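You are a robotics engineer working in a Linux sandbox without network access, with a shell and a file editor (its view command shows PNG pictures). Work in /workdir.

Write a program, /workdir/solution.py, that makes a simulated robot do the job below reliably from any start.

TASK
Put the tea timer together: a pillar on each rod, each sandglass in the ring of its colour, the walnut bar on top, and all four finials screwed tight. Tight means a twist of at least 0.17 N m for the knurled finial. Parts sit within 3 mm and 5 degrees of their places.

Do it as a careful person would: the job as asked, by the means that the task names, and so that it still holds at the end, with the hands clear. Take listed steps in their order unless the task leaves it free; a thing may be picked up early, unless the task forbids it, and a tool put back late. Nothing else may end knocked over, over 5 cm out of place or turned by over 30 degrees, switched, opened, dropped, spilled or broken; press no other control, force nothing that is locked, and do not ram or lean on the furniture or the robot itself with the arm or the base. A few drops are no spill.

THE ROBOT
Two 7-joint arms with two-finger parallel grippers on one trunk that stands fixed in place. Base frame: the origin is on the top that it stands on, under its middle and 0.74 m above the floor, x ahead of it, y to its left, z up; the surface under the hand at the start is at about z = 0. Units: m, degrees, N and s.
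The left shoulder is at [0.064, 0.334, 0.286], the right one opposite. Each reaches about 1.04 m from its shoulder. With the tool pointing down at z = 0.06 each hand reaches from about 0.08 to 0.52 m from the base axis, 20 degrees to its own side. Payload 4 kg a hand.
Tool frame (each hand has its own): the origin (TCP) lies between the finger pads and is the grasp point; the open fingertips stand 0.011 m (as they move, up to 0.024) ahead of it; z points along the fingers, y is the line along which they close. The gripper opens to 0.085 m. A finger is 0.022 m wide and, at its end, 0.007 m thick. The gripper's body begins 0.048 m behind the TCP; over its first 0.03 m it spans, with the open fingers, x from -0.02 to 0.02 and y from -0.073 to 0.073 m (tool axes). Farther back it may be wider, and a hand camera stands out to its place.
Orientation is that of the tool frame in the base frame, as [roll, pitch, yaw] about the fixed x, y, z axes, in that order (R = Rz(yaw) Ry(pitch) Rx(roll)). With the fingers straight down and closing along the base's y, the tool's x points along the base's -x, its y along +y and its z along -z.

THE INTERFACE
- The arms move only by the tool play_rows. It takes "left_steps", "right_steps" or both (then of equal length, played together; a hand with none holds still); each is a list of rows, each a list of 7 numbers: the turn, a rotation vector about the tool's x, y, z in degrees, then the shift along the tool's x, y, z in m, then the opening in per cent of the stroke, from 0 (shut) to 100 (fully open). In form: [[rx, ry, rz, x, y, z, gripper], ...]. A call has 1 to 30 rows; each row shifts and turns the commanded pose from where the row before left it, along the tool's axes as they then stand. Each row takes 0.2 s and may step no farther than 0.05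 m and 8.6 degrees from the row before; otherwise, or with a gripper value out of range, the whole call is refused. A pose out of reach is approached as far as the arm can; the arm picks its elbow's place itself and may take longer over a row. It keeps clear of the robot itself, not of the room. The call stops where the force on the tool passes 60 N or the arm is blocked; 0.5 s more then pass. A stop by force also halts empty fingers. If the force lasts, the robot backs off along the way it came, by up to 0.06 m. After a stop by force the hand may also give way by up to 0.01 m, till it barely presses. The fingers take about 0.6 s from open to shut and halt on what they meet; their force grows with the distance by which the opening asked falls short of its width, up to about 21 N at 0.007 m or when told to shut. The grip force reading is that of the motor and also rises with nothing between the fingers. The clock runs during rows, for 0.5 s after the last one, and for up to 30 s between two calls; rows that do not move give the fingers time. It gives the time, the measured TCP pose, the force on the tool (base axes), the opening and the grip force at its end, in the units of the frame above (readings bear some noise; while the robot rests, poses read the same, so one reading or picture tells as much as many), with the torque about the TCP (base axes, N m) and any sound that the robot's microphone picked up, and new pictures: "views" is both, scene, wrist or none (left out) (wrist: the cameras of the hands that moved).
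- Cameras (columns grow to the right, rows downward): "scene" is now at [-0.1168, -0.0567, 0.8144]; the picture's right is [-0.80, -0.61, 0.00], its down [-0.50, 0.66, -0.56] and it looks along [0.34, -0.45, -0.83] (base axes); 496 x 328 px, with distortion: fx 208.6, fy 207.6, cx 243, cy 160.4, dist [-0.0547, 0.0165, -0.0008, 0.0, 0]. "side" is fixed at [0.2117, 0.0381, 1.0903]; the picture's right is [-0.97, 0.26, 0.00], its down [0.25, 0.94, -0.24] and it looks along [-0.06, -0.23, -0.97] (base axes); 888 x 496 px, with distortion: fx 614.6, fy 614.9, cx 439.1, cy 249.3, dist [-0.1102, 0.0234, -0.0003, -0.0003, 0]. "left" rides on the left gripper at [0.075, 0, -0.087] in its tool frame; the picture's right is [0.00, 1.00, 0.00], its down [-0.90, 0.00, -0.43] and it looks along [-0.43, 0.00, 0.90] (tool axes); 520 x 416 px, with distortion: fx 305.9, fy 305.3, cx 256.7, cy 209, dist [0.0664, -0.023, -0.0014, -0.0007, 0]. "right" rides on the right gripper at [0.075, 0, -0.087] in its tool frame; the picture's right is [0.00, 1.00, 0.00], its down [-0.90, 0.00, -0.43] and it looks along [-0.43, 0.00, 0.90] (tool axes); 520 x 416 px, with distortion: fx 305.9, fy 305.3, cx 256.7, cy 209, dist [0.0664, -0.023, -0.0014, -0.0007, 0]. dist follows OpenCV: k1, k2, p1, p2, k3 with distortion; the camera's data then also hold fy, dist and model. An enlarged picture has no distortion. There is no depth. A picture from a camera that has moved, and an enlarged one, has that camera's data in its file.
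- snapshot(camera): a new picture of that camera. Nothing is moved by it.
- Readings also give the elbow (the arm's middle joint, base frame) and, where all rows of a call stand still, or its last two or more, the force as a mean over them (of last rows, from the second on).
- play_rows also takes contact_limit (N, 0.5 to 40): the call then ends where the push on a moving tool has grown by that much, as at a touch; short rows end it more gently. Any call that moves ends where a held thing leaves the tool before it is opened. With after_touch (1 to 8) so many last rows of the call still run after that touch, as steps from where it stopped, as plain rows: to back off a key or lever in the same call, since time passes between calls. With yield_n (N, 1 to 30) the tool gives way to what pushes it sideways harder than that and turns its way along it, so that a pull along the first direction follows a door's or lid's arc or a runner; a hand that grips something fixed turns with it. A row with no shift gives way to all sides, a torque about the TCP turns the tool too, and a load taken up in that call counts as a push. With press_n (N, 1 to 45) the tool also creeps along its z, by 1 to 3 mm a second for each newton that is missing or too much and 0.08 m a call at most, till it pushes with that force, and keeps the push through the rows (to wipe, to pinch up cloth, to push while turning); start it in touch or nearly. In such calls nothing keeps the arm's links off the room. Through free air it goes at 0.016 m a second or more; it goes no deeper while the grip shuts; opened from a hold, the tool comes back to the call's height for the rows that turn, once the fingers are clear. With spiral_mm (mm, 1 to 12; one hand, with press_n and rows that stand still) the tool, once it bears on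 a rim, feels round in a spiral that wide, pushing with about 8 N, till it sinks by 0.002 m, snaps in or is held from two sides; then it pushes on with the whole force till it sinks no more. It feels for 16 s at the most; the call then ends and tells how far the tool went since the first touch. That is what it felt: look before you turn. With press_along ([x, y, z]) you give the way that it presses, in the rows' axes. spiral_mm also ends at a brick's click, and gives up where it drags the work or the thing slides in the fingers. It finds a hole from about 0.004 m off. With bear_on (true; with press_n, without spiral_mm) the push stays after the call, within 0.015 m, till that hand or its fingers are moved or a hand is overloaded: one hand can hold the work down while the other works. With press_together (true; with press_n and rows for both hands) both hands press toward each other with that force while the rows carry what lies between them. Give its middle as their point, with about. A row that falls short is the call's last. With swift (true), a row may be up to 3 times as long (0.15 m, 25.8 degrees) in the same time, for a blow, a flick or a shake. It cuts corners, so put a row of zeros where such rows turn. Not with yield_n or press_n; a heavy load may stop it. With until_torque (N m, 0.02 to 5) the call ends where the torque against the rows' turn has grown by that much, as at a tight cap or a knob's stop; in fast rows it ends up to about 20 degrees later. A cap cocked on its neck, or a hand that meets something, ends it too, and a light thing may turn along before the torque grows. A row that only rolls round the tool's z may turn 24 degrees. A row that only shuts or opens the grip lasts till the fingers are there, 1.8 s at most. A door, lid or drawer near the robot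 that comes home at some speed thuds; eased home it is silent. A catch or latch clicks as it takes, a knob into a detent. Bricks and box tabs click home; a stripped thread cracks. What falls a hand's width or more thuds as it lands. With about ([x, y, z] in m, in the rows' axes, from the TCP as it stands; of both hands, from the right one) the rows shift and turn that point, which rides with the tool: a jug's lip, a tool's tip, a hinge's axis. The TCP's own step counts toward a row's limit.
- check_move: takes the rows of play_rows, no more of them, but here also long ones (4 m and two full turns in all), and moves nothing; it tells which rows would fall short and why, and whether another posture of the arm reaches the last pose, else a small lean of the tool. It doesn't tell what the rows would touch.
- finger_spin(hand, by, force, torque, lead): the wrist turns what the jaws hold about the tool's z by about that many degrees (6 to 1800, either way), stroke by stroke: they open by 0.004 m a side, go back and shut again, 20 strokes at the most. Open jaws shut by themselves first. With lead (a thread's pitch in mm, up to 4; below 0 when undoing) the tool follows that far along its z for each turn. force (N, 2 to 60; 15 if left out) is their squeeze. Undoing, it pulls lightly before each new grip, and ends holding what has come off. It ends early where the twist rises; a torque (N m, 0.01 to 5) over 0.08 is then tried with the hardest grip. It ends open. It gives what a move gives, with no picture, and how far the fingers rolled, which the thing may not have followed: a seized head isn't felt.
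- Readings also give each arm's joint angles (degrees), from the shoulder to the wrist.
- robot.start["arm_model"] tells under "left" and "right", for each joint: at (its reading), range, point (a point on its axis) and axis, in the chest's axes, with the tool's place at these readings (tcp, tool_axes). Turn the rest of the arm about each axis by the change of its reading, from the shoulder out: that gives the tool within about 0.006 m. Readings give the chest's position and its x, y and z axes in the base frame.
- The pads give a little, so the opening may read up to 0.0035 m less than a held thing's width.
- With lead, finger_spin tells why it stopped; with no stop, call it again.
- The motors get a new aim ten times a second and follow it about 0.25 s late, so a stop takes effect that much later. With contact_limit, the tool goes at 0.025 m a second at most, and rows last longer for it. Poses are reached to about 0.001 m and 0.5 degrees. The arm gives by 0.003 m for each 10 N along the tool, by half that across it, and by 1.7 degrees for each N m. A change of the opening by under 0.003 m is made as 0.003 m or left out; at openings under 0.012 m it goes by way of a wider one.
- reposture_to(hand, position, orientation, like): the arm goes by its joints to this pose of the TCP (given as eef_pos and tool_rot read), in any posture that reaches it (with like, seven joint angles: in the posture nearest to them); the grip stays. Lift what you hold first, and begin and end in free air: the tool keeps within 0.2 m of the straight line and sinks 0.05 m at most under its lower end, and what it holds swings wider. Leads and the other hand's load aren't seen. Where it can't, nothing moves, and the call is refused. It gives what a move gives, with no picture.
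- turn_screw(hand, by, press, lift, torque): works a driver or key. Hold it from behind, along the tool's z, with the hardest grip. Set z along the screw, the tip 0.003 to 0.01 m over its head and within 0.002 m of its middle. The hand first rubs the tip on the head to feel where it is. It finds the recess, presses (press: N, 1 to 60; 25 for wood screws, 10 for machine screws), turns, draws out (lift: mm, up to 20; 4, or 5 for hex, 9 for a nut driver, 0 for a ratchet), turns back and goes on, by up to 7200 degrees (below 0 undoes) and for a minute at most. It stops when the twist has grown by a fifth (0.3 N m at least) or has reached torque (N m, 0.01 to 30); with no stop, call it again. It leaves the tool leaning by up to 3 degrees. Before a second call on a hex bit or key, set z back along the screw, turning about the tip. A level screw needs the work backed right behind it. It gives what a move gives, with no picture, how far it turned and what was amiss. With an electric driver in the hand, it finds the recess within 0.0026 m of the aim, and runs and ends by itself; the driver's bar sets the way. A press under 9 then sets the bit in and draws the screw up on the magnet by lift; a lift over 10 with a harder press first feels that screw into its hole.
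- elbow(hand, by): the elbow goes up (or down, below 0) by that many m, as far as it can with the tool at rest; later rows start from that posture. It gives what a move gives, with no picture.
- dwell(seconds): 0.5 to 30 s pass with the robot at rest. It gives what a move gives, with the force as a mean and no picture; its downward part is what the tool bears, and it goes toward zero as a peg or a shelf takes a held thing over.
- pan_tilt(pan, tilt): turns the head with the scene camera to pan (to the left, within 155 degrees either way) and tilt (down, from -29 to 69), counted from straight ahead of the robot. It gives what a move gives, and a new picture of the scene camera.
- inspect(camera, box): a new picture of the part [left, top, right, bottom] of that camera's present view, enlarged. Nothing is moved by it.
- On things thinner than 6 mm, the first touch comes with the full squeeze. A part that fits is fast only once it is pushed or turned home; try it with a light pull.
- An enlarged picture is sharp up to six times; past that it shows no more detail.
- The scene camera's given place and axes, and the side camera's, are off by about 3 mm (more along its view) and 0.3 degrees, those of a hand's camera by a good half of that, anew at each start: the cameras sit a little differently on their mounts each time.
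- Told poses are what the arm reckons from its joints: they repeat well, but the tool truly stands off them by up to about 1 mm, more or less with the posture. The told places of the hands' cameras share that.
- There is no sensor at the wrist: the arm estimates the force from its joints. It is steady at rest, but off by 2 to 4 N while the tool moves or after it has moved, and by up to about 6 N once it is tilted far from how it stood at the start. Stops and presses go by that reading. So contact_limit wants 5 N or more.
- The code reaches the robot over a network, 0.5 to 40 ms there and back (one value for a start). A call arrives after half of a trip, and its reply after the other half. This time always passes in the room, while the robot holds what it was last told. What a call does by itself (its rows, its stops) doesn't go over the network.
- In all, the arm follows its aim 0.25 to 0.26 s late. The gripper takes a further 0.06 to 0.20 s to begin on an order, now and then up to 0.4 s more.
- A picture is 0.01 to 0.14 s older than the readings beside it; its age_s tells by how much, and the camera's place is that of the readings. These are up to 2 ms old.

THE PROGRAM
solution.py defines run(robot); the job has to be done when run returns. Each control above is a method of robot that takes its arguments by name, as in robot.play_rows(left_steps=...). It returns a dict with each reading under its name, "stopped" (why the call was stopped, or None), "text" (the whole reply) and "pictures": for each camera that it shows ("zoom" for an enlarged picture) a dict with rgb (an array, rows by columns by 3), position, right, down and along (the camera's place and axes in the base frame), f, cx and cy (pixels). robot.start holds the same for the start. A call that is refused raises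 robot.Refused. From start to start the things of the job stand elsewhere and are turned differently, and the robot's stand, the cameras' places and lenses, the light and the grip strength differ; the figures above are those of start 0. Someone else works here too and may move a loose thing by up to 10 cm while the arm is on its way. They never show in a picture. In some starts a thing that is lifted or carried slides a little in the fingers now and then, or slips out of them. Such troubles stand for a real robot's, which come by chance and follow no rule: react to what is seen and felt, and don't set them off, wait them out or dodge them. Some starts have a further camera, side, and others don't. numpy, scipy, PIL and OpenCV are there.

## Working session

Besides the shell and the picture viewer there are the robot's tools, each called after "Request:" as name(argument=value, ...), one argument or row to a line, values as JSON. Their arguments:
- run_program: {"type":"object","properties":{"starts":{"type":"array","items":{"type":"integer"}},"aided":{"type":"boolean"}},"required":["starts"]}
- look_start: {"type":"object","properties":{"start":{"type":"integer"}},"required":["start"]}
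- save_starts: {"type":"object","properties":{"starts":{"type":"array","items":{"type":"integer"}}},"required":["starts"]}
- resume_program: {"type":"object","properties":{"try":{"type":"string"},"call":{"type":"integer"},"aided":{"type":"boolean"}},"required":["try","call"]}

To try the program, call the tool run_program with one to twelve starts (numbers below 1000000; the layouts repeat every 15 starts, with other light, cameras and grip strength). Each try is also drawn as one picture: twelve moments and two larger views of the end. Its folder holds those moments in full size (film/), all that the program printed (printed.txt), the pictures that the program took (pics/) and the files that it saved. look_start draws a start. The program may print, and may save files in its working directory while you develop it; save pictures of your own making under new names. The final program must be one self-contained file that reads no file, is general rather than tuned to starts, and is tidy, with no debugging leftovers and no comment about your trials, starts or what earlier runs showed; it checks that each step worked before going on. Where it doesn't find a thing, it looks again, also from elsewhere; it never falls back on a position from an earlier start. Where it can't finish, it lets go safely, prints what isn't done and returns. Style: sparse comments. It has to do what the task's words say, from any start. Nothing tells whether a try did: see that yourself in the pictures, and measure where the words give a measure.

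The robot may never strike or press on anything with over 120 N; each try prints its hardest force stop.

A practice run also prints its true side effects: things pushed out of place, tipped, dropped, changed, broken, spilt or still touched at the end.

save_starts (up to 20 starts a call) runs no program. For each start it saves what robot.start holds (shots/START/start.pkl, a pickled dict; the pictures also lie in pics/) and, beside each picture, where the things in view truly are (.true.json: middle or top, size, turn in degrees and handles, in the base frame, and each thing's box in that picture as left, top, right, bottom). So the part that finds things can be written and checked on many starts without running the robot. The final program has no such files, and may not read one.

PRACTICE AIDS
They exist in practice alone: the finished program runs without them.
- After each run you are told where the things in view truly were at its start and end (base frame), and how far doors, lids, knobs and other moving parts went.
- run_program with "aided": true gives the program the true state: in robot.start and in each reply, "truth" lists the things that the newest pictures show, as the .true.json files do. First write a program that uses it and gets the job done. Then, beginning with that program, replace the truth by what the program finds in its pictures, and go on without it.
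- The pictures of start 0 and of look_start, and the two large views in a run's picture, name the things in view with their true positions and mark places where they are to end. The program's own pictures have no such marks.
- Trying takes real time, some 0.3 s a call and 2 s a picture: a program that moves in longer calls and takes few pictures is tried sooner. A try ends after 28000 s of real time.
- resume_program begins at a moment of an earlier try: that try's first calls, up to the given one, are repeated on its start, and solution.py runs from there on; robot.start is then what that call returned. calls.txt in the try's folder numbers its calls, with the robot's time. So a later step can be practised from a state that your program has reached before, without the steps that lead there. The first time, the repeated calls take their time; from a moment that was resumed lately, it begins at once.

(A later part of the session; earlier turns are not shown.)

```bash
cd /workdir && cat src/c_plan.py
```

```text
# ---------------------------------------------------------------- planning

YAWS = np.radians(np.arange(0, 360, 7.5))
LEANS = np.radians(sorted(range(-180, 180, 10), key=abs))
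PAD_DEPTH = {"pillar": 0.013, "glass": 0.007, "bar": 0.001, "finial": 0.020}
TUCKS = np.radians([(0, 100, 80), (-6, 118, 68), (-15, 105, 90), (12, 92, 76), (28, 70, 82), (-28, 110, 98)])
ARM_GAP = 0.026


def open_gap(kind):
    return WIDTH[kind] + (0.018 if kind == "bar" else 0.012)


def grips(thing):
    """The points at which the thing can be gripped, from the usual one."""
    if thing.kind == "bar":
        return np.outer([0, -0.02, 0.02], [1, 0, 0])
    lower = {"pillar": [-0.03], "glass": [0.004, CAP - HEIGHT["glass"] - 0.004]}.get(thing.kind, [])
    return np.outer([0] + lower * (not thing.upright), UP)


def tucked(yaws_and_rolls):
    """Postures with the hand drawn up near the shoulder."""
    return np.array([(yaw, a, 0, b, 0, c, roll) for a, b, c in TUCKS for yaw, roll in yaws_and_rolls])


def shortfall(value, wanted):
    """A cost that grows as a margin shrinks, and is endless where there is none."""
    return np.where(value > 0, np.maximum(1 - value / wanted, 0) ** 2, np.inf)


def lowest(balls):
    return (balls[..., 2] - balls[..., 3]).min(-1)


def extent(balls, directions):
    return (balls[..., :2] @ directions + balls[..., 3:]).max(-2)


def sweep(postures):
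    """The postures passed on joint moves through the given ones."""
    return np.concatenate([np.linspace(a, b, 2 + int(np.abs(b - a)[:6].max() / 0.04 + abs(b[6] - a[6]) / 0.2))
                           for a, b in zip(postures, postures[1:])])


@dataclass
class Stop:
    """Tool poses from the free air above the things down to a grasp or a set-down."""
    poses: np.ndarray
    cost: float

    def __lt__(self, other):
        return self.cost < other.cost


@dataclass
class Transfer:
    arm: Arm
    grasp: np.ndarray
    pick: Stop
    cost: float


class Space:
    """What the arms must keep clear of: the robot, the things and whatever lies beyond them."""

    def __init__(self, arms, start):
        self.arms = arms
        self.things, self.refused = [], []
        self.trodden = {arm: [] for arm in arms}
        self.clutter = KDTree(np.zeros((0, 3)))
        self.posts = np.concatenate([MAST] + [arm.column for arm in arms])
        self.feet = [cylinder(frame(arm.shoulder * [1, 1, 0]), 0.05, 0.1) for arm in arms] + TRUNK_SOLIDS
        self.robot = np.concatenate([self.posts + [0, 0, 0, 0.02]] + [
            part for arm in arms for part in arm.body(arm.joints(start), hand_balls(STROKE))])
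        self.known = self.robot
        self.random = np.random.default_rng(0)
        self.fence(self.robot, np.zeros((0, 3)))

    def fence(self, balls, edges):
        """Keeps the arms among the balls known to be free of walls, and within those table edges where one may stand."""
        self.known = np.concatenate([self.known, balls])
        around = spokes(32)[0][:, :2].T
        walls = edges[extent(self.posts, edges[:, :2].T) < edges[:, 2] - 0.05].T
        self.normals = np.c_[around, walls[:2]]
        self.bounds = np.r_[extent(self.known, around) + 0.02, np.maximum(walls[2], extent(self.robot, walls[:2]) + 0.005)]

    def other(self, arm):
        return self.arms[1 - self.arms.index(arm)]

    def solids(self, without=()):
        return [solid for thing in self.things if thing not in without for solid in solids_of(thing)]

    @staticmethod
    def thing_gap(balls, solids):
        gap = np.ones(balls.shape[:-2])
        low, high = balls[..., :3].reshape(-1, 3).min(0), balls[..., :3].reshape(-1, 3).max(0)
        for solid in solids:
            middle = -solid[0][:3, 3] @ solid[0][:3, :3]
            if np.linalg.norm(middle - np.clip(middle, low, high)) < np.linalg.norm(solid[1]) + 0.07:
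                gap = np.minimum(gap, (solid_distance(solid, balls[..., :3]) - balls[..., 3]).min(-1))
        return gap

    def clutter_gap(self, balls):
        return (self.clutter.query(balls[..., :3], distance_upper_bound=0.15)[0] - balls[..., 3] - 0.012).min(-1, initial=1)

    def fixture_gap(self, balls):
        return np.minimum(ball_distance(balls, self.posts), self.thing_gap(balls, TRUNK_SOLIDS))

    def robot_gap(self, arm, q, hand):
        """The room left toward the bounds and toward the gaps that the robot keeps to itself."""
        upper, fore, hand = arm.body(q, hand)
        whole = np.concatenate([upper[..., 2:, :], fore, hand], -2)
        own = np.linalg.norm(hand[..., :, None, :3] - upper[..., None, 1:7, :3], axis=-1)
        return np.min([ball_distance(whole, MAST) - 0.008,
                       ball_distance(whole, self.other(arm).column) - 0.021,
                       ball_distance(hand, arm.column) - 0.013,
                       self.thing_gap(hand, TRUNK_SOLIDS),
                       (own - hand[..., 3:] - upper[..., None, 1:7, 3]).min((-1, -2)) - 0.005,
                       (self.bounds - extent(whole, self.normals)).min(-1)], 0)

    def pose_cost(self, arm, poses, gap, solids):
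        """The cost of each row of tool poses."""
        q, slack = arm.solve(poses)
        cost = 3 * shortfall(slack.min(-1) - np.radians(1), np.radians(7))
        cost[np.abs(np.diff(q, axis=-2)).max((-1, -2), initial=0) > np.radians(50)] = np.inf
        for other, pose in self.refused:
            cost[(other is arm) & (np.abs(poses - pose).max((-1, -2)) < 0.03).any(-1)] = np.inf
        live = np.isfinite(cost)
        if not live.any():
            return cost
        q, hand = q[live], hand_balls(gap)
        balls = moved_balls(poses[live], hand)
        room = np.minimum(self.thing_gap(balls, solids + TRUNK_SOLIDS), lowest(balls[..., hand[:, 3] > 0.015, :]))
        extra = 6 * shortfall(np.where(lowest(balls) > 0.0008, room, 0).min(-1) - 0.001, 0.014)
        room = self.robot_gap(arm, q, hand).min(-1)
        extra += 8 * shortfall(room + 0.008, 0.034) + 15 * ramp(room, 0.002, -0.008)
        extra += 12 * shortfall(np.maximum(self.clutter_gap(balls).min(-1) + 0.01, 1e-3), 0.035)
        extra += 6 * shortfall(np.abs(q[..., 5]).min(-1) - np.radians(10), np.radians(20))
        extra += 3 * ramp(ball_distance(np.concatenate(arm.body(q, hand), -2), self.other(arm).raised).min(-1), 0.05, -0.03)
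        extra += 8 * ramp(-np.sign(arm.shoulder[1]) * q[..., 0], 1.7, 2.0).max(-1)
        cost[live] += extra + 0.3 * ramp(q[..., 1], 0.4, 1.4).max(-1) + 0.15 * (q[..., 6] ** 2).max(-1) / np.pi
        return cost

    def stops(self, arm, thing, tools, solids, straight):
        """The way down to each of the tool poses at a thing: upright over the last stretch, else along the tool's axis."""
        gap, load = open_gap(thing.kind), balls_of(thing)
        floor = np.minimum(lowest(moved_balls(tools, hand_balls(gap))), lowest(load))
        rise = np.maximum(CARRY_LEVEL - floor, 0.02)[:, None] * [1, 0.7, 0.4, 0.22, 0]
        back = tools[:, None, :3, 2] / np.minimum(tools[:, None, 2:3, 2], -0.6) * [1, 1, 0]
        stops = [Stop(tool[None], np.inf) for tool in tools]
        steep = np.flatnonzero(tools[:, 2, 2] < -0.48)
        for slant in (0.0, 0.6) if len(steep) else ():
            shifts = (rise[..., None] * UP + slant * np.maximum(rise - straight, 0)[..., None] * back)[steep]
            poses, loads = shifted(tools[steep, None], shifts), moved_balls(frame(shifts), load)
            gaps = self.fixture_gap(loads)
            costs = 3 * shortfall(gaps.min(-1) + np.maximum(0.003 - gaps[:, -1], 0), 0.01)
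            if slant:
                gaps = np.where(rise[steep] > straight, self.thing_gap(loads, solids), 1)
                costs += slant + 3 * shortfall(gaps.min(-1) - 0.006, 0.02)
            for i, way, cost in zip(steep, poses, costs + self.pose_cost(arm, poses, gap, solids)):
                stops[i] = min(stops[i], Stop(way, cost))
        return stops

    @staticmethod
    def spins(kind, pose):
        """The poses of a thing that look the same as this one and can be gripped with the fingers nearly level."""
        if kind == "bar":
            return pose @ frame(rot=turn(2, np.array([0, np.pi])))
        if pose[2, 2] > UPRIGHT:
            return frame(apply(pose, HEIGHT[kind] * UP) - HEIGHT[kind] * UP, turn(2, YAWS))
        across = unit(np.cross(UP, pose[:3, 2]))
        level = frame(pose[:3, 3], np.stack([np.cross(across, pose[:3, 2]), across, pose[:3, 2]], 1))
        ends = [level] + [level @ frame((0, 0, HEIGHT[kind]), turn(1, np.pi))] * (kind == "pillar")
        cant = (WIDTH[kind] / 2 - 0.0055) / (open_gap(kind) / 2 + FINGER)
        return np.concatenate([end @ frame(rot=turn(2, np.add([0, -cant, cant], half))) for end in ends for half in (0, np.pi)])

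    @staticmethod
    def grasp(kind, spin, lean, along):
        """The thing's pose in the tool frame for one way of gripping it."""
        axes, tip = tool_axes(0, lean), fingertips(WIDTH[kind])
        pads = along + (HEIGHT[kind] - PAD_DEPTH[kind]) * UP
        tool = spin @ frame(pads - axes[:, 2] * (tip - 0.019), axes)
        corners = apply(tool, [(x, 0, tip) for x in (-0.011, 0.011)])
        floor = max(lowest(moved_balls(spin, load_balls(kind))) - 0.008 * (kind == "bar"), 0)
        lift = floor + 0.0018 + abs(tool[2, 1]) * (open_gap(kind) / 2 + FINGER) - corners[:, 2].min()
        if lift > 0:
            share, up = 0.5 + 0.5 * min(abs(tool[2, 0]) / 0.85, 1), unit(UP - tool[2, 1] * tool[:3, 1])
            miss = apply(spin, pads) - corners[np.argsort(corners[:, 2])].T @ [share, 1 - share]
            tool = shifted(tool, miss + (lift / up[2] - miss @ up) * up)
        return inverse(tool) @ spin

    def picks(self, thing, lean, along):
        """For each arm and grasp, the best way to take the thing."""
        spins, solids = self.spins(thing.kind, thing.pose), self.solids([thing])
        grasps = np.array([self.grasp(thing.kind, spin, lean, along) for spin in spins[:1 if thing.upright else None]])
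        palm = np.array([ball for ball in hand_balls(WIDTH[thing.kind]) if ball[3] > 0.015])
        gaps = ball_distance(moved_balls(grasps, load_balls(thing.kind)), palm)
        for arm in self.arms:
            stops = self.stops(arm, thing, spins @ inverse(grasps), solids, 0.04 if thing.kind == "pillar" else 0.02)
            for grasp, gap, stop in zip(grasps, gaps, [min(stops)] if thing.upright else stops):
                if gap > 0.003:
                    yield Transfer(arm, grasp, stop, stop.cost + 3 * (abs(stop.poses[0, 2, 1]) > 0.05))

    def place(self, arm, thing, grasp, goal):
        """The best way to set a held thing down at the goal."""
        tools = self.spins(thing.kind, goal) @ inverse(grasp)
        lifts = np.clip(0.001 - lowest(moved_balls(tools, hand_balls(open_gap(thing.kind)))), 0, 0.004)
        stops = self.stops(arm, replace(thing, pose=goal), shifted(tools, np.outer(lifts, UP)), self.solids([thing]), 1.0)
        return min(Stop(stop.poses, stop.cost + 3000 * lift) for stop, lift in zip(stops, lifts))

    def transfers(self, thing, goals, limit=np.inf):
        """For each goal, the cheapest way to bring the thing there in one grip, or None."""
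        best, bars = [None] * len(goals), np.full(len(goals), limit, float)
        for lean in LEANS:
            for along in grips(thing):
                price = 0.3 * (lean != 0) + 25 * np.abs(along).sum() + (lean / np.radians(25 if thing.upright else 60)) ** 2
                for pick in self.picks(thing, lean, along) if price < bars.max(initial=0) else []:
                    for i in np.flatnonzero(price + pick.cost < bars):
                        cost = price + pick.cost + self.place(pick.arm, thing, pick.grasp, goals[i]).cost
                        if cost < bars[i]:
                            best[i], bars[i] = replace(pick, cost=cost), cost
        return best

    @staticmethod
    def pushers(height):
        """Pairs of poses of the shut hand over the floor: clear of a face of that height at x = 0, and with its tips on it."""
        leans = np.radians([0, -12, 12, -25, 25, -40, 40])
        axes = turn(1, leans)[:, None, None] @ turn(0, leans)[:, None] @ tool_axes(YAWS[::12])
        tools = frame(-fingertips(0) * axes[..., 2], axes).reshape(-1, 4, 4)
        tools = shifted(tools, np.outer(0.0025 - lowest(moved_balls(tools, hand_balls(0))), UP))
        x, _, z, radius = moved_balls(tools, hand_balls(0)).T
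        fronts = np.stack([np.where(z - radius < height, x + radius, -1).max(0) + 0.007,
                           np.where(z < 0.013, x + radius, -1).max(0)], 1)
        return shifted(tools[:, None], fronts[..., None] * [-1, 0, 0])[np.ptp(fronts, axis=1) < 0.04]

    def shoves(self, thing):
        """Ways to push a thing aside with the shut fingers: the arm, the hand's poses and the thing's shift."""
        balls, solids = balls_of(thing), self.solids([thing])
        axis, pushers = thing.pose[:3, 2 * (thing.kind != "bar")], self.pushers(2 * balls[0, 3])
        for angle in np.arctan2(axis[1], axis[0]) + YAWS[::3 if thing.kind == "finial" else 12]:
            way, across, _ = turn(2, angle).T
            rear = thing.middle - (extent(balls, -way[:2, None])[0] + thing.middle @ way) * way
            tools = frame((*rear[:2], max(lowest(balls), 0)), turn(2, angle)) @ np.repeat(pushers, [3, 4], axis=1)
            side = max(np.ptp(balls[:, :3] @ across) / 2, 0.006)
            tools = np.concatenate([shifted(tools, off * across) for off in (0, -side, side)])
            prices = 4 * (1 + tools[:, 0, 2, 2]) + np.repeat([0, 100 * side, 100 * side], len(pushers))
            for length in (0.025, 0.05, 0.1, 0.15, 0.2):
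                gaps = self.thing_gap(balls + np.linspace(0, length * np.r_[way, 0], 15)[:, None], solids + self.feet)
                if gaps.min() < min(gaps[0], 0) - 0.003:
                    break
                poses = shifted(tools, [CARRY_LEVEL * UP, 0.08 * UP, *np.linspace(0, length * way, 5)])
                costs = np.array([self.pose_cost(arm, poses, 0.0, solids) for arm in self.arms]) + prices
                k, i = np.unravel_index(costs.argmin(), costs.shape)
                if not np.isfinite(costs[k, i]):
                    break
                yield self.arms[k], Stop(poses[i], costs[k, i] + 20 * length), length * way
                live = np.isfinite(costs).any(0)
                tools, prices = tools[live], prices[live]

    @staticmethod
    def rolls(arm, points, angles):
        """Upright tool poses at the points, with the wrist's last joint at each of the angles."""
        out = points - arm.shoulder
        return frame(points[..., None, :], tool_axes(np.arctan2(out[..., 1], out[..., 0])[..., None] - angles))

    def wrenches(self, arm, finial):
        """The way down to a finial on its rod, and the angle through which the hand can turn it at a time."""
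        grasp, step = self.grasp("finial", frame(), 0.0, 0.0), np.radians(10)
        tools = self.rolls(arm, finial.at + inverse(grasp)[:3, 3], np.arange(-12, 13) * step)
        solids = self.solids([finial] + [thing for thing in self.things if thing.kind == "bar"])
        costs = self.pose_cost(arm, shifted(tools[:, None], [0.05 * UP, -0.005 * UP]), open_gap("finial"), solids)
        spans = [(costs[i:i + n + 1].max() + 30 / n, i, n) for n in range(5, 17) for i in range(len(costs) - n)]
        cost, first, count = min(spans)
        return Stop(shifted(tools[first], [0.05 * UP, 0 * UP]), cost), count * step

    def lookouts(self, arm, point, mount):
        """Tool poses, the best first, from which the hand's camera has the point before it."""
        leans, reaches = np.radians([0, -17, 20, -35, 35, -55]), np.array([0.3, 0.37, 0.46])
        yaw, lean, reach = [values.ravel() for values in np.meshgrid(YAWS[::4], leans, reaches)]
        axes = tool_axes(yaw, lean)
        ahead = apply(mount, reach[:, None] * unit(np.array([0, -0.15, 1])))
        poses = frame(point - (axes @ ahead[..., None])[..., 0], axes)
        sights = balls_along((poses @ mount)[:, :3, 3], np.broadcast_to(point, (len(poses), 3)), 0.01, 12)
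        costs = self.pose_cost(arm, poses[:, None], STROKE, self.solids()) + 4 * reach + lean ** 2
        costs += 3 * (self.fixture_gap(sights[:, :-1]) < 0)
        costs[lowest(moved_balls(poses, hand_balls(STROKE))) < CARRY_LEVEL] = np.inf
        return [Stop(poses[i:i + 1], costs[i]) for i in np.argsort(costs) if np.isfinite(costs[i])]

    def margins(self, arm, q, hand, solids, others):
        """For each posture, the room toward the robot, the things, the clutter, the other arm and the ground."""
        body = arm.body(q, hand)
        return np.stack([self.robot_gap(arm, q, hand), self.thing_gap(body[2], solids) - 0.005, self.clutter_gap(body[2]),
                         ball_distance(np.concatenate(body, -2)[..., 1:, :], others) - ARM_GAP,
                         lowest(body[2]) - CARRY_LEVEL + 0.025], -1)

    def route(self, arm, start, end, hand, solids, others):
        """Postures that lead from start to end with room to spare, or None."""
        ends = np.array([start, end])
        at_ends = self.margins(arm, ends, hand, solids, others) - 0.002
        if at_ends[1, 3] < -0.007:
            return None

        def clear(q, wanted):
            away = np.abs(q[:, None] - ends)[..., :6].max(-1)
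            needed = np.minimum((at_ends + 0.08 * away[..., None]).min(1), wanted)
            return (self.margins(arm, q, hand, solids, others) >= needed).all(-1)

        def linked(a, b, wanted):
            q = sweep([a, b])
            return clear(q[::4], wanted).all() and clear(q, wanted).all()

        spread = np.array([0.3, 0.3, 0, 0.35, 0.12, 0.3, 0.9]) * np.linspace(0.15, 1.8, 700)[:, None]
        hubs = np.array([*self.trodden[arm][:-9:-1], *tucked(np.linspace(start, end, 3)[:, [0, 6]])])
        for wanted in (0.012, 0.002, np.array([0.002, 0.002, -0.02, 0.002, 0.002])):
            if linked(start, end, wanted):
                return [start, end]
            vias = start + self.random.uniform(size=(700, 1)) * (end - start) + self.random.normal(size=(700, 7)) * spread
            vias = vias[(arm.slack(vias) > 0.02) & (arm.forward(vias)[2][:, 2, 2] < -0.45)]
            vias, trees = vias[clear(vias, wanted)], [[[start]], [[end]]]
            for via in [*vias[:25], *hubs[clear(hubs, wanted)], *vias[25:110]]:
                branches = []
                for tree in trees:
                    nearest = sorted(tree[1:], key=lambda branch: np.abs(branch[-1] - via).sum())[:2]
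                    branch = next((b for b in tree[:1] + nearest if linked(b[-1], via, wanted)), None)
                    if branch:
                        branches.append(branch)
                        tree.append(branch + [via])
                if len(branches) == 2:
                    return branches[0] + [via] + branches[1][::-1]
        return None

    def parkings(self, arm, now, hand, avoid, spare):
        """Postures that leave room for the balls to avoid, and if possible for the spare ones; the best first."""
        q = tucked([(yaw, roll) for yaw in np.radians(np.arange(-130, 131, 10)) for roll in (np.clip(now[6], -2.3, 2.3), 0)])
        room = self.robot_gap(arm, q, hand)
        q, room = q[room > 0.003], room[room > 0.003]
        bodies = np.concatenate(arm.body(q, hand), -2)[:, 2:]
        cost = 2 * shortfall(room, 0.04) + 0.3 * np.abs(q - now).max(-1)
        cost += 8 * shortfall(np.array([ball_distance(body, avoid) for body in bodies]) - ARM_GAP, 0.06)
        cost += 4 * ramp(np.array([ball_distance(body, spare) for body in bodies]), 0.07, -0.07)
        return [q[i] for i in np.argsort(cost)[:5] if np.isfinite(cost[i])]
```

```bash
cd /workdir && cat src/d_drive.py
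```

```text
# ---------------------------------------------------------------- driving the robot

class Blocked(Trouble):
    """The arm cannot take the planned way."""


class Driver:
    """Moves the arms and keeps track of what they were told and what they hold."""

    def __init__(self, robot, space):
        self.robot, self.space, self.reading = robot, space, robot.start
        self.aim = {arm: self.tool(arm) for arm in space.arms}
        self.opening = {arm: 100.0 for arm in space.arms}
        self.held, self.mishap = {}, None

    def call(self, control, **arguments):
        try:
            reply = getattr(self.robot, control)(**arguments)
        except self.robot.Refused as refusal:
            raise Blocked(f"{control} was refused: {refusal}") from None
        if "left_eef_pos" in reply:
            self.reading = reply
        return reply

    def tool(self, arm):
        rot = Rotation.from_euler("xyz", self.reading[arm.name + "_tool_rot"], degrees=True)
        return frame(self.reading[arm.name + "_eef_pos"], rot.as_matrix())

    def gap(self, arm):
        return self.reading[arm.name + "_finger_gap"]

    def hand(self, arm):
        balls = hand_balls(self.gap(arm))
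        if arm in self.held:
            thing, grasp = self.held[arm]
            balls = np.concatenate([balls, moved_balls(grasp, load_balls(thing.kind))])
        return balls

    def balls(self, arm):
        return np.concatenate(arm.body(arm.joints(self.reading), self.hand(arm)))

    def check_hold(self, arm):
        if arm in self.held:
            thing, grasp = self.held[arm]
            thing.pose = self.tool(arm) @ grasp
            if self.gap(arm) < 0.008 or "left the tool" in (self.reading["stopped"] or ""):
                del self.held[arm]
                self.lose(thing)
                raise Trouble(f"the {thing.name} slipped out of the fingers")

    def lose(self, thing):
        self.space.things.remove(thing)
        self.mishap = thing.middle * [1, 1, 0]

    def steps(self, arm, poses, pace):
        """Rows that lead through the poses, and the pose that each of them ends at."""
        rows, ends, at = [], [], self.aim[arm]
        for pose in poses:
            spin = Rotation.from_matrix(at[:3, :3].T @ pose[:3, :3]).as_rotvec()
            way = pose[:3, 3] - at[:3, 3]
            count = int(max(np.linalg.norm(way) / pace, np.linalg.norm(spin) / 0.1)) + 1
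            for _ in range(count):
                step = np.r_[at[:3, :3].T @ way, spin] / count
                rows.append([*np.degrees(step[3:]).tolist(), *step[:3].tolist(), self.opening[arm]])
                at = at @ nudge(step)
                ends.append(at)
        return rows, ends

    def can_follow(self, arm, poses):
        rows = self.steps(arm, poses, 0.045)[0][:30]
        return "short" not in self.call("check_move", **{arm.name + "_steps": rows})["text"]

    def follow(self, arm, poses, pace=0.025, touch=None):
        """Moves in straight lines through the poses; tells whether it got to the last unhindered."""
        rows, ends = self.steps(arm, poses, pace)
        options = {"contact_limit": touch} if touch else {}
        for first in range(0, len(rows), 30):
            reply = self.call("play_rows", **{arm.name + "_steps": rows[first:first + 30]}, **options)
            trail = np.array([self.aim[arm]] + ends[first:first + 30])
            self.aim[arm] = trail[-1]
            if reply["stopped"]:
                on_trail = "measured one" not in reply["stopped"]
                self.aim[arm] = nearest_on(trail, self.tool(arm)) if on_trail else self.tool(arm)
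            self.check_hold(arm)
            if reply["stopped"]:
                return False
        return True

    def glide(self, arm, poses):
        """Moves gently through what should be free air."""
        if not self.follow(arm, poses, 0.01, touch=12):
            self.space.refused.append((arm, poses[0]))
            raise Trouble(f"the {arm.name} hand met something on its way")

    def miss(self, arm, pose):
        return pose[:3, 3] - self.tool(arm)[:3, 3]

    def settle(self, arm, pose, within=0.0004):
        """Trims the aim until the tool stands at the pose."""
        for _ in range(3):
            miss = self.miss(arm, pose)
            if np.hypot(*miss[:2]) < within:
                break
            self.follow(arm, [shifted(self.aim[arm], 0.7 * np.clip(miss, -0.003, 0.003))])

    def grip(self, arm, gap):
        self.opening[arm] = float(np.clip(100 * gap / STROKE, 0, 100))
        self.call("play_rows", **{arm.name + "_steps": [[0, 0, 0, 0, 0, 0, self.opening[arm]]]})

    def check_width(self, arm, kind, suspect=None):
        if abs(self.gap(arm) + 0.001 - WIDTH[kind]) > 0.004:
            raise Trouble(f"the fingers did not close on the {kind}", suspect)

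    def release(self, arm, gap):
        self.held.pop(arm, None)
        self.grip(arm, gap)

    def feel_in(self, arm):
        """Feels round for the hole under the held thing."""
        self.call("play_rows", **{arm.name + "_steps": [[0] * 7] * 3}, press_n=8, spiral_mm=3,
                  press_along=(-self.aim[arm][2, :3]).tolist())
        self.aim[arm] = self.tool(arm)
        self.check_hold(arm)

    def roll(self, arm, angle):
        """Rolls the hand about its own axis."""
        count = int(abs(angle) / 0.4) + 1
        row = [0, 0, np.degrees(angle) / count, 0, 0, 0, self.opening[arm]]
        if self.call("play_rows", **{arm.name + "_steps": [row] * count})["stopped"]:
            self.aim[arm] = self.tool(arm)
            raise Trouble(f"the {arm.name} hand could not turn")
        self.aim[arm] = self.aim[arm] @ frame(rot=turn(2, angle))

    def roll_back(self, arm, pose):
        """Rolls the open, upright hand anticlockwise to the pose."""
        self.roll(arm, 0.5 - (heading(pose) - heading(self.aim[arm]) + 0.5) % (2 * np.pi))
        self.follow(arm, [pose])

    def wind(self, arm, pose, angle, dip=0.0):
        """One quick clockwise stroke on a finial, with the fingers lower than the pose by dip."""
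        self.roll_back(arm, pose)
        if dip:
            self.follow(arm, [shifted(pose, -dip * UP)])
        self.grip(arm, 0)
        self.check_width(arm, "finial")
        self.roll(arm, angle)
        self.grip(arm, open_gap("finial"))
        if dip:
            self.follow(arm, [shifted(self.aim[arm], dip * UP)])

    def twist(self, arm, pose, angle, torque):
        """One clockwise stroke that feels the twist; tells whether it rose to the torque."""
        self.roll_back(arm, pose)
        reply = self.call("finger_spin", hand=arm.name, by=np.degrees(angle), torque=torque)
        self.aim[arm], self.opening[arm] = self.tool(arm), 100 * self.gap(arm) / STROKE
        return "torque" in (reply["stopped"] or "")

    def rise(self, arm):
        """Takes the hand and its load straight up out of the things."""
        balls = moved_balls(self.aim[arm], self.hand(arm))
        up = CARRY_LEVEL - lowest(balls)
        if up > 0.01:
            self.follow(arm, [shifted(self.aim[arm], up * UP)], touch=15)

    def repose(self, arm, q, pose=None):
        pose = arm.forward(q)[2] if pose is None else pose
        angles = Rotation.from_matrix(pose[:3, :3]).as_euler("xyz", degrees=True)
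        reply = self.call("reposture_to", hand=arm.name, position=pose[:3, 3].tolist(),
                          orientation=angles.tolist(), like=np.degrees(q * arm.signs).tolist())
        self.aim[arm] = self.tool(arm) if reply["stopped"] else pose
        self.check_hold(arm)
        if reply["stopped"]:
            self.space.refused.append((arm, pose))
            raise Trouble(reply["stopped"])

    def way_to(self, arm, q):
        space = self.space
        solids = space.solids([self.held[arm][0]] if arm in self.held else [])
        return space.route(arm, arm.joints(self.reading), q, self.hand(arm), solids, self.balls(space.other(arm)))

    def go(self, arm, path, pose=None):
        """Goes through the postures in legs short enough for the tool to keep near a straight line and a load to tip little."""
        postures = []
        self.space.trodden[arm] += path[:-1]
        for a, b in zip(path, path[1:]):
            tipping = np.linalg.norm(np.subtract(*arm.forward(np.array([a, b]))[2][:, 2, :3])) * (arm in self.held)
            postures += list(np.linspace(a, b, 2 + int(max(np.abs(b - a)[:6].max(), 3 * tipping)))[1:])
        for q in postures[:-1]:
            self.repose(arm, q)
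        self.repose(arm, postures[-1], pose)

    def park(self, arm, avoid, spare):
        avoid = np.concatenate([avoid, self.balls(self.space.other(arm))])
        for q in self.space.parkings(arm, arm.joints(self.reading), self.hand(arm), avoid, spare):
            path = self.way_to(arm, q)
            if path:
                self.go(arm, path)
                return True
        return False

    def bulk(self, arm, postures):
        return np.concatenate(arm.body(np.array(postures), self.hand(arm)), -2).reshape(-1, 4)

    def make_room(self, arm, poses, anyway=False):
        """Has the other arm make way if it stands near the way through these poses."""
        other, stations = self.space.other(arm), arm.solve(poses)[0]
        avoid, spare = self.bulk(arm, stations), self.bulk(arm, sweep([arm.joints(self.reading), *stations])[::3])
        if anyway or ball_distance(self.balls(other)[2:], spare) < ARM_GAP + 0.025:
            if not self.park(other, avoid, spare):
                self.park(arm, other.column, other.column + [0.15, 0, 0.1, 0.3])
                self.park(other, avoid, spare)

    def travel(self, arm, poses):
        """Goes through the free air to the first pose, with room for the rest."""
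        q = arm.solve(poses[0])[0]
        for anyway in (False, True):
            self.make_room(arm, poses, anyway)
            path = self.way_to(arm, q)
            if path:
                return self.go(arm, path, poses[0])
        raise Blocked(f"the {arm.name} arm has no clear way")


def nearest_on(trail, pose):
    """The pose on a trail of poses that lies nearest to the given one."""
    starts, ways = trail[:-1, :3, 3], np.diff(trail[:, :3, 3], axis=0)
    shares = np.clip(((pose[:3, 3] - starts) * ways).sum(1) / np.maximum((ways ** 2).sum(1), 1e-12), 0, 1)
    points = starts + shares[:, None] * ways
    k = np.linalg.norm(points - pose[:3, 3], axis=1).argmin()
    return frame(points[k], trail[k + int(shares[k] > 0.5), :3, :3])
```

```bash
cd /workdir && cat src/e_sight.py
```

```text
# ---------------------------------------------------------------- pictures

# The least and greatest hue in degrees, and the saturations at which a colour begins and is full.
HUES = {"red": (-35, 18, 0.12, 0.3), "walnut": (16, 50, 0.12, 0.28), "wood": (46, 88, 0.09, 0.2),
        "brass": (48, 86, 0.36, 0.56), "yellow": (72, 108, 0.16, 0.4), "green": (114, 180, 0.1, 0.28)}
GREY = 128.0


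def tint(colours, hue, slack=0):
    """How surely balanced colours have a hue, give or take the slack, from 0 to 1."""
    red, green, blue = np.moveaxis(np.log(np.maximum(colours, 0) + 4), -1, 0)
    saturation = np.hypot(red - green, green - blue)
    if hue in HUES:
        low, high, pale, full = np.add(HUES[hue], (-slack, slack, 0, 0))
        angle = np.degrees(np.arctan2(green - blue, red - green))
        return ramp(angle, low - 5, low + 5) * ramp(angle, high + 5, high - 5) * ramp(saturation, pale, full)
    return ramp(np.abs(green - np.log(GREY) + 0.33), 0.72, 0.62) * ramp(saturation, 0.2, 0.13)


def balance(rgb):
    """The gains that make the picture's commonest pale colour, the table's, a plain grey."""
    colours = cv2.blur(np.float32(rgb), (5, 5))[::4, ::4].reshape(-1, 3)
    colours = colours[(colours.min(1) > 45) & (colours.max(1) < 235)]
    chroma = -np.diff(np.log(colours), axis=1)
    bins = np.arange(-0.3, 0.5, 0.01)
    counts = np.histogram2d(*chroma.T, [bins, bins], weights=np.exp(-(chroma ** 2).sum(1) / 0.05))[0]
    peak = np.unravel_index(ndimage.gaussian_filter(counts, 1.5).argmax(), counts.shape)
    return GREY / np.median(colours[np.abs(chroma - bins[list(peak)]).max(1) < 0.04], axis=0)


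def camera_pose(picture):
    return frame(picture["position"], np.stack([picture[key] for key in ("right", "down", "along")], 1))


def sample(image, pixels):
    pixels = np.float32(pixels)
    flat = pixels.reshape(-1, 2)
    flat = np.resize(flat, (len(flat) // 1000 + 1, 1000, 2))
    values = cv2.remap(image, flat, None, cv2.INTER_LINEAR, borderMode=cv2.BORDER_REPLICATE)
    return values.reshape((-1,) + image.shape[2:])[:pixels[..., 0].size].reshape(pixels.shape[:-1] + image.shape[2:])


def crossed(solid, eye, points, margin):
    """Whether the lines of sight to the points pass through a solid."""
    into, half = solid
    start, half = apply(into, eye), half + margin
    way = apply(into, points) - start
    flat = slice(-1 if len(half) == 2 else -3, None)
    with np.errstate(all="ignore"):
        a, b = [(side * half[flat] - start[flat]) / way[:, flat] for side in (-1, 1)]
        near, far = np.minimum(a, b).max(1), np.maximum(a, b).min(1)
        if len(half) == 2:
            square, toward = (way[:, :2] ** 2).sum(1), -way[:, :2] @ start[:2]
            root = np.sqrt(toward ** 2 - square * (start[:2] @ start[:2] - half[0] ** 2))
            near, far = np.maximum(near, (toward - root) / square), np.minimum(far, (toward + root) / square)
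    return (near < far) & (far > 0) & (near < 1 - 0.003 / np.linalg.norm(way, axis=1))


def hand_solids(tool, gap):
    """What the gripper hides from its own camera."""
    tip = fingertips(gap)
    parts = [((0.023, 0.008, 0.04), 0.004, tip - 0.04), ((0.026, 0.012, 0.04), 0.012, tip - 0.058),
             ((0.036, 0.030, 0.04), 0.014, tip - 0.082)]
    solids = [box(tool @ frame((0, side * (gap / 2 + out), 0)), size, foot)
              for size, out, foot in parts for side in (-1, 1)]
    return solids + [box(tool, (0.04, 0.146, 0.03), -0.078)]


class View:
    """A picture with its camera, and the parts of the robot that stand in its way."""

    def __init__(self, picture, balls, solids, gain=1.0, correction=np.eye(4)):
        self.rgb = np.float32(picture["rgb"] * gain)
        self.told = camera_pose(picture)
        self.pose = self.told @ correction
        self.focal = np.array([picture["f"], picture.get("fy", picture["f"])])
        self.centre = np.array([picture["cx"], picture["cy"]])
        self.size = np.array(self.rgb.shape[1::-1])
        self.lens = picture.get("dist", np.zeros(5))
        self.balls, self.solids, self.tints, self.slack = balls, solids, {}, 0

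    @property
    def eye(self):
        return self.pose[:3, 3]

    def project(self, points):
        local = (points - self.eye) @ self.pose[:3, :3]
        x, y = np.moveaxis(local[..., :2] / np.maximum(local[..., 2:], 1e-3), -1, 0)
        k1, k2, p1, p2, k3 = self.lens
        square = np.minimum(x * x + y * y, 3.0)
        scale = 1 + square * (k1 + square * (k2 + square * k3)) + 2 * (p1 * y + p2 * x)
        return np.stack([x * scale + p2 * square, y * scale + p1 * square], -1) * self.focal + self.centre

    def frames(self, points, border=3):
        pixels = self.project(points)
        ahead = (points - self.eye) @ self.pose[:3, 2] > 0.02
        return ahead & (pixels > border).all(-1) & (pixels < self.size - 1 - border).all(-1)

    def sees(self, points, solids=(), own=()):
        seen = self.frames(points)
        points = points[seen]
        reach = np.linalg.norm(points - self.eye, axis=1, keepdims=True)
        balls = self.balls[:, :3] - self.eye
        along = np.float32((points - self.eye) / reach) @ np.float32(balls.T)
        passing = (along ** 2 > (balls ** 2).sum(1) - self.balls[:, 3] ** 2) & (along > 0) & (along < reach)
        hidden = passing.any(1)
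        for group, margin in ((self.solids, 0.0005), (solids, 0.001), (own, -0.0005)):
            for solid in group:
                hidden |= crossed(solid, self.eye, points, margin)
        seen[seen] = ~hidden
        return seen

    def tinted(self, hue):
        if hue not in self.tints:
            self.tints[hue] = np.float32(tint(cv2.GaussianBlur(self.rgb, (0, 0), 0.7), hue))
        return self.tints[hue]


# ---------------------------------------------------------------- fitting edges

def edge_rows(hue, points, tangent, face, other, outward=None):
    """Points on an edge with its direction, the two faces that meet there, and the way out of its colour."""
    columns = np.broadcast_arrays(points, tangent, face, other, face + other if outward is None else outward)
    return hue, np.stack(columns, -2).reshape(-1, 5, 3)


def circle_edges(hue, at, radius, face=UP, side=1):
    out, along = spokes(int(12 + 1500 * radius))
    return [edge_rows(hue, at + radius * out, along, face, face, side * out)]


def lathe_edges(hue, profile, x=0.0):
    """The rims and flanks of a turned shape, given by its radii and heights from the foot up."""
    profile = np.array([(0, profile[0][1]), *profile, (0, profile[-1][1])])
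    faces, rows = unit(np.diff(profile, axis=0)[:, ::-1] * [1, -1]), []
    for (radius, z), *pair in zip(profile[1:-1], faces, faces[1:]):
        out, along = spokes(int(12 + 2000 * radius))
        rows.append(edge_rows(hue, (x, 0, z) + radius * out, along, *(a * out + b * UP for a, b in pair)))
    out = spokes(60)[0][:, None]
    for low, high, (a, b) in zip(profile, profile[1:], faces):
        if high[1] - low[1] > 0.003:
            radii, heights = np.linspace(low, high, 4 + int((high[1] - low[1]) / 0.005))[1:-1].T[..., None]
            facets = [a * out @ turn(2, side * np.pi / 60) + b * UP for side in (-1, 1)]
            rows.append(edge_rows(hue, (x, 0, 0) + radii * out + heights * UP, a * UP - b * out, *facets))
    return rows


def box_edges(hue, size):
    half, axes, rows = np.array(size) / 2, np.eye(3), []
    for i, j, k in ((0, 1, 2), (1, 2, 0), (2, 0, 1)):
        steps = np.linspace(-half[i], half[i], 3 + int(size[i] / 0.005))[1:-1, None] * axes[i] + half[2] * UP
        rows += [edge_rows(hue, steps + (a + b) * half, axes[i], a, b)
                 for a in (axes[j], -axes[j]) for b in (axes[k], -axes[k])]
    return rows


@cache
def edges_of(kind, colour, upright):
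    height, radius = HEIGHT.get(kind), WIDTH.get(kind, 0) / 2
    if kind == "pillar":
        rows = lathe_edges("brass", [(radius, 0), (radius, height)])
        rows += circle_edges("hole", height * UP, BORE) + circle_edges("hole", 0 * UP, BORE, -UP)
    elif kind == "glass":
        cap = [(radius - BEVEL, 0), (radius, BEVEL), (radius, CAP)]
        rows = lathe_edges(colour, cap) + lathe_edges(colour, [(out, height - z) for out, z in cap[::-1]])
    elif kind == "finial" and upright:
        rows = lathe_edges("brass", [(radius, 0), (radius, DRUM)]) + circle_edges("any", height * UP, 0.003)
    elif kind == "finial":
        rows = lathe_edges("brass", [(radius, 0), (radius, DRUM), *KNOB]) + circle_edges("hole", 0 * UP, 0.003, -UP)
    elif kind == "bar":
        rows = box_edges("walnut", BAR)
        rows += [row for x in RODS for row in circle_edges("hole", (x, 0, height), BAR_HOLE)]
    elif kind == "holder":
        rows = box_edges("wood", HOLDER)
        rows += [row for x in SOCKETS for row in circle_edges("any", (x, 0, HOLDER[2]), 0.0095)]
    else:
        rows = box_edges("any", SLAB)
        rows += [row for x in RODS for row in lathe_edges("any", [(0.003, SLAB[2]), (0.003, 0.132)], x)]
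        for hue, x in RINGS.items():
            rows += circle_edges(hue, (x, 0, SLAB[2]), RING_RADIUS)
            rows += circle_edges(hue, (x, 0, SLAB[2]), RING_BORE, side=-1)
        if colour == "walnut":
            rows += [(hue, part + np.outer([1, 0, 0, 0, 0], BAR_SEAT * UP)) for hue, part in box_edges(colour, BAR)]
    return np.concatenate([[hue] * len(part) for hue, part in rows]), np.concatenate([part for _, part in rows])


class Match:
    """The edges of a thing that a view should show, and the likely edges of the picture near them."""

    def __init__(self, view, thing, solids, reach):
        self.scale = view.focal[0] / max(np.linalg.norm(thing.middle - view.eye), 0.08)
        hues, rows = edges_of(thing.kind, thing.colour, thing.upright)
        toward = apply(inverse(thing.pose), view.eye) - rows[:, 0]
        facing = (rows[:, 2:4] * toward[:, None]).sum(-1) > 0
        marking = (rows[:, 2] == rows[:, 3]).all(-1)
        crease = facing.all(1) & ~marking
        shown = facing.any(1) & (~crease | (np.abs(rows[:, 2] * rows[:, 3]).sum(-1) < 0.5))
        points = apply(thing.pose, rows[:, 0])
        shown[shown] = ~np.any([crossed(own, view.eye, points[shown], -0.0005) for own in solids_of(thing)], 0)
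        self.view, self.whole = view, max((shown & ~crease).sum(), 1)
        shown[shown] = view.sees(points[shown], solids)
        hues, rows, points, self.crease = hues[shown], rows[shown], points[shown], crease[shown]
        self.hues, self.points, self.pixels = hues, rows[:, 0], view.project(points)
        along, out = [view.project(points + 1e-4 * rows[:, k] @ thing.pose[:3, :3].T) - self.pixels for k in (1, 4)]
        self.normals = unit(along[:, ::-1] * [1, -1])
        self.normals *= np.where((self.normals * out).sum(1, keepdims=True) < 0, -1, 1)
        self.reach = max(reach * self.scale, 2.5)
        self.offsets, self.merits = self.edges()

    def edges(self):
        steps = np.arange(-np.ceil(self.reach) - 4, np.ceil(self.reach) + 4.1, 0.5)
        line = self.pixels[:, None] + steps[:, None] * self.normals[:, None]
        beside = self.normals[:, None, ::-1] * [1, -1]
        colours = np.mean([sample(self.view.rgb, line + k * beside) for k in (-1, 0, 1)], 0)
        slope = ndimage.gaussian_filter1d(colours, 1.4, axis=1, order=1) * 2
        strength = np.linalg.norm(slope, axis=-1) / np.sqrt(ndimage.uniform_filter1d(colours.mean(-1), 9, axis=1) + 10)
        inner, outer = np.roll(colours, 4, axis=1), np.roll(colours, -4, axis=1)
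        fits = np.ones(strength.shape)
        for hue in set(self.hues) - {"any"}:
            k = self.hues == hue
            if hue == "hole":
                fits[k] = slope[k].sum(-1) > 0
            else:
                fits[k] = 0.25 + 0.75 * tint(inner[k], hue, self.view.slack) * (1 - 0.6 * tint(outer[k], hue) * ~self.crease[k, None])
        before, after = np.roll(strength, 1, axis=1), np.roll(strength, -1, axis=1)
        peak = (strength > before) & (strength >= after) & (np.abs(steps) <= self.reach)
        merits = peak * fits * ramp(strength, 0.15, 0.9)
        offsets = steps + 0.25 * (before - after) / np.minimum(before + after - 2 * strength, -1e-6)
        best = np.argsort(-merits, axis=1)[:, :5]
        return np.take_along_axis(offsets, best, 1), np.take_along_axis(merits, best, 1)

    def moved(self, pose):
        """How far the thing's edges go along their normals if it takes another pose."""
        return ((self.view.project(apply(pose, self.points)) - self.pixels) * self.normals).sum(1)

    def pull(self, moved, blur):
        """The offset that each edge is drawn to, and how firmly."""
        weights = self.merits * np.exp(-0.5 * ((self.offsets - moved[:, None]) / blur) ** 2)
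        total = weights.sum(1)
        return (weights * self.offsets).sum(1) / (total + 1e-9), total / (total + 0.3)

    def support(self):
        """The merit of the picture's edge at each outline point."""
        blur = max(0.9, 0.0005 * self.scale)
        return (self.merits * np.exp(-0.5 * (self.offsets / blur) ** 2)).max(1, initial=0)[~self.crease]


def adjust(views, placed, solids, spread, reach):
    """The step, of about the given spread, for which placed(view, step) lies on each view's edges."""
    step, spread = np.zeros(len(spread)), np.array(spread) + 1e-7
    for share in (1.0, 0.4, 0.1):
        matches = [Match(view, placed(view, step), solids, share * reach) for view in views]
        slopes = [np.stack([match.moved(placed(match.view, step + 1e-4 * axis).pose) / 1e-4
                            for axis in np.eye(len(step))], 1) for match in matches]
        change = np.zeros(len(step))
        for sharpness in (0.7, 0.55, 0.4, 0.3, 0.22, 0.22):
            system, drive = np.diag(spread ** -2.0), -step / spread ** 2
            for match, slope in zip(matches, slopes):
                blur = max(sharpness * match.reach, 0.7)
                offsets, weights = match.pull(slope @ change, blur)
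                weights = weights / (blur + 0.3) ** 2
                system, drive = system + slope.T * weights @ slope, drive + slope.T @ (weights * offsets)
            change = np.linalg.solve(system, drive)
        step = step + change
    return step


def rated(view, thing, solids):
    """The thing with the share of its outline that is in sight, and how well the picture bears that out."""
    support = (match := Match(view, thing, solids, 0)).support()
    return replace(thing, seen=len(support) / match.whole, score=support.sum() / (len(support) + 5))


def fit(view, thing, solids, spread, reach, pivot=None):
    """The thing laid on the picture's edges; it may shift and turn by about spread in the pivot's axes."""
    pivot = frame(thing.middle) if pivot is None else pivot

    def placed(_, step):
        return replace(thing, pose=pivot @ nudge(step) @ inverse(pivot) @ thing.pose)

    return rated(view, placed(view, adjust([view], placed, solids, spread, reach)), solids)


# ---------------------------------------------------------------- finding things

def grid(low, high, step):
    x, y = np.meshgrid(np.arange(low[0], high[0], step), np.arange(low[1], high[1], step), indexing="ij")
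    return np.stack([x, y, 0 * x], -1)


def hue_of(thing):
    return {"bar": "walnut", "holder": "wood"}.get(thing.kind, thing.colour or "brass")


def stencils(thing, step):
    """For level cuts through a thing at the origin: the height, and what lies in and around it."""
    if thing.kind == "ring":
        out = np.linalg.norm(grid([-10 * step] * 2, [10.5 * step] * 2, step), axis=-1)
        off = np.abs(out - (RING_RADIUS + RING_BORE) / 2)
        yield SLAB[2], off < 0.0025, (off > 0.006) & (off < 0.011)
        return
    for solid in solids_of(thing)[:2 if thing.kind == "glass" else 1]:
        pose, half = inverse(solid[0]), solid[1]
        reach = step * np.ceil((np.linalg.norm(pose[:2, 3]) + np.linalg.norm(half) + 0.014) / step)
        distance = solid_distance(solid, grid([-reach] * 2, [reach + step / 2] * 2, step) + pose[2, 3] * UP)
        rise = half[-1] - 0.004 if thing.upright else 0.0
        for height in pose[2, 3] + np.arange(rise, min(0.03 - rise, rise - 0.001), -0.022):
            yield round(height, 3), distance < -0.001, (distance > 0.007) & (distance < 0.014)


def spot(view, thing, near, within, solids, most):
    """The places, and headings, at which the view's colours best fit a thing that rests like this one."""
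    is_long = thing.kind in ("holder", "bar")
    step = 0.005 if is_long else 0.003
    headings = np.radians(np.arange(0, 180, 7.5 if is_long else 180 if thing.upright else 15))
    colour = view.tinted(hue_of(thing))
    floor = grid(near - within, near + within, step)
    framed = np.argwhere(view.frames(floor + thing.middle))
    if not len(framed):
        return []
    floor = floor[tuple(slice(max(low - 8, 0), high + 9) for low, high in zip(framed.min(0), framed.max(0)))]
    cuts, scores = {}, []
    for angle in headings:
        total = weight = 0.0
        for height, *masks in stencils(replace(thing, pose=frame(rot=turn(2, angle)) @ thing.pose), step):
            if height not in cuts:
                seen = np.float32(view.sees(floor + height * UP, solids))
                cuts[height] = np.dstack([seen * sample(colour, view.project(floor + height * UP)), seen])
            inside, around = [cv2.filter2D(cuts[height], -1, mask / mask.sum(), borderType=cv2.BORDER_CONSTANT)
                              for mask in masks]
            share = np.minimum(inside[..., 1], 2 * around[..., 1])
            contrast = inside[..., 0] / (inside[..., 1] + 0.02) - around[..., 0] / (around[..., 1] + 0.02)
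            total, weight = total + share * contrast, weight + 0.8 * share + 0.2
        scores.append(total / weight)
    best, score = np.argmax(scores, 0), np.max(scores, 0)
    peaks = np.argwhere((score > 0.16) & (score == ndimage.maximum_filter(score, 9)))
    peaks = sorted(map(tuple, peaks), key=lambda peak: -score[peak])[:most]
    return [replace(thing, pose=frame(floor[peak], turn(2, headings[best[peak]])) @ thing.pose, score=score[peak])
            for peak in peaks]


def spot_base(view, near, within, solids):
    """Poses of the base that pairs of coloured rings point to."""
    rings = [ring for hue in RINGS for ring in spot(view, Thing("ring", frame(), hue), near, within, solids, 4)]
    seeds = []
    for a, b in combinations(rings, 2):
        span, way = RINGS[b.colour] - RINGS[a.colour], b.at - a.at
        if span and abs(np.linalg.norm(way) - span) < 0.008:
            pose = frame(a.at, turn(2, np.arctan2(way[1], way[0]))) @ frame((-RINGS[a.colour], 0, 0))
            seeds.append(Thing("base", pose, score=(a.score + b.score) / 2))
    return seeds


def colour_field(views, hue, near, solids):
    """A function that tells for points around near how well the views agree on the hue being there."""
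    step, low = 0.004, near * [1, 1, 0] - [0.16, 0.16, 0.004]
    cells = low + step * np.moveaxis(np.indices((81, 81, 42)), 0, -1)
    tints = np.array([sample(view.tinted(hue), view.project(cells)) * view.frames(cells) for view in views])
    live = ndimage.binary_dilation((tints > 0.3).sum(0) > 1)
    live[live] = np.min([cells[live][:, 2]] + [solid_distance(solid, cells[live]) for solid in solids], 0) > 0.001
    seen, values = np.array([view.sees(cells[live], solids) for view in views]), np.zeros(live.shape)
    values[live] = (seen.sum(0) > 1) * np.exp((seen * np.log(tints[:, live] + 0.1)).sum(0) / np.maximum(seen.sum(0), 1))
    strong = cells[ndimage.gaussian_filter(values, 1) > 0.3]
    return strong, lambda points: ndimage.map_coordinates(values, np.moveaxis((points - low) / step, -1, 0), order=1)


def marrow(kind):
    """Points in the coloured body of a thing and points just outside it, from its middle."""
    half, radius, around = HEIGHT[kind] / 2, WIDTH[kind] / 2, spokes(6)[0]
    if kind == "bar":
        plate = grid((-0.1, -0.015), (0.11, 0.02), 0.015).reshape(-1, 3)
        return plate, np.concatenate([plate[1::3] + [0, y, 0] for y in (-0.03, 0.03)] + [np.outer([-0.12, 0.12], [1, 0, 0])])
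    heights = {"pillar": np.linspace(0.003, 0.083, 9), "finial": [0.003, 0.009, 0.02],
               "glass": [0.003, 0.011, 0.022, 0.084, 0.092]}[kind]
    axis = np.outer(np.array(heights) - half, UP)
    core = [axis] + [axis[:2 if kind == "finial" else None] + 0.6 * radius * out for out in around]
    shell = [axis + (radius + 0.007) * out for out in around] + [np.outer([-half - 0.007, half + 0.007] * 4, UP)]
    return np.concatenate(core), np.concatenate(shell)


def unearth(views, thing, near, solids):
    """Poses, however odd, in which the views may show the thing near a point, with their scores over all views."""
    strong, field = colour_field(views, hue_of(thing), near, solids)
    if not len(strong):
        return []
    random, (core, shell), count = np.random.default_rng(len(strong)), marrow(thing.kind), 600

    def merit(poses):
        return field(apply(poses, core)).mean(-1) - 0.5 * field(apply(poses, shell)).mean(-1)

    poses = frame(random.choice(strong, count),
                  turn(2, random.uniform(0, 2 * np.pi, count)) @ turn(1, random.choice(TILTS[thing.kind], count)))
    merits = merit(poses)
    for spread in np.geomspace(0.4 * np.abs(core).max(), 0.001, 60):
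        spin = Rotation.from_rotvec(random.normal(size=(count, 3)) * spread / np.abs(core).max()).as_matrix()
        tries = poses @ frame(random.normal(size=(count, 3)) * spread * 0.6, spin)
        better = (gains := merit(tries)) > merits
        poses[better], merits[better] = tries[better], gains[better]
    seeds, axis, is_round = [], 2 * (thing.kind != "bar"), thing.kind == "finial"
    for pose in poses[np.argsort(-merits)][:(merits > 0.4 * merits.max()).sum()]:
        if all(np.linalg.norm(pose[:3, 3] - seed[:3, 3]) > (0.025 if is_round else 0.008)
               or not is_round and np.linalg.norm(pose[:3, axis] - seed[:3, axis]) > 0.45 for seed in seeds):
            seeds.append(pose)
    if is_round:
        rots = [turn(2, yaw) @ turn(1, tilt) for tilt in TILTS["finial"] for yaw in YAWS[::5 if tilt else 99]]
        seeds = [frame(apply(seed, core.mean(0)), rot) @ frame(-core.mean(0)) for seed in seeds[:3] for rot in rots]
    return [fit_all(views, thing, seed, solids) for seed in (seeds if is_round else seeds[:12])]


def fit_all(views, thing, middle, solids):
    """The thing laid on the edges of several views, from a rough pose of its middle."""
    def placed(_, step):
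        return replace(thing, pose=middle @ nudge(step) @ frame(-HEIGHT[thing.kind] / 2 * UP))

    spin = 0.004 / np.abs(marrow(thing.kind)[0]).max()
    for reach in (0.007, 0.003):
        middle = middle @ nudge(adjust(views, placed, solids, [0.004] * 3 + [spin] * 3, reach))
    shown = [rated(view, placed(view, np.zeros(6)), solids) for view in views]
    seen = np.array([one.seen for one in shown])
    return replace(shown[0], seen=np.sort(seen)[-2], score=seen @ [one.score for one in shown] / (seen.sum() + 0.1))
```

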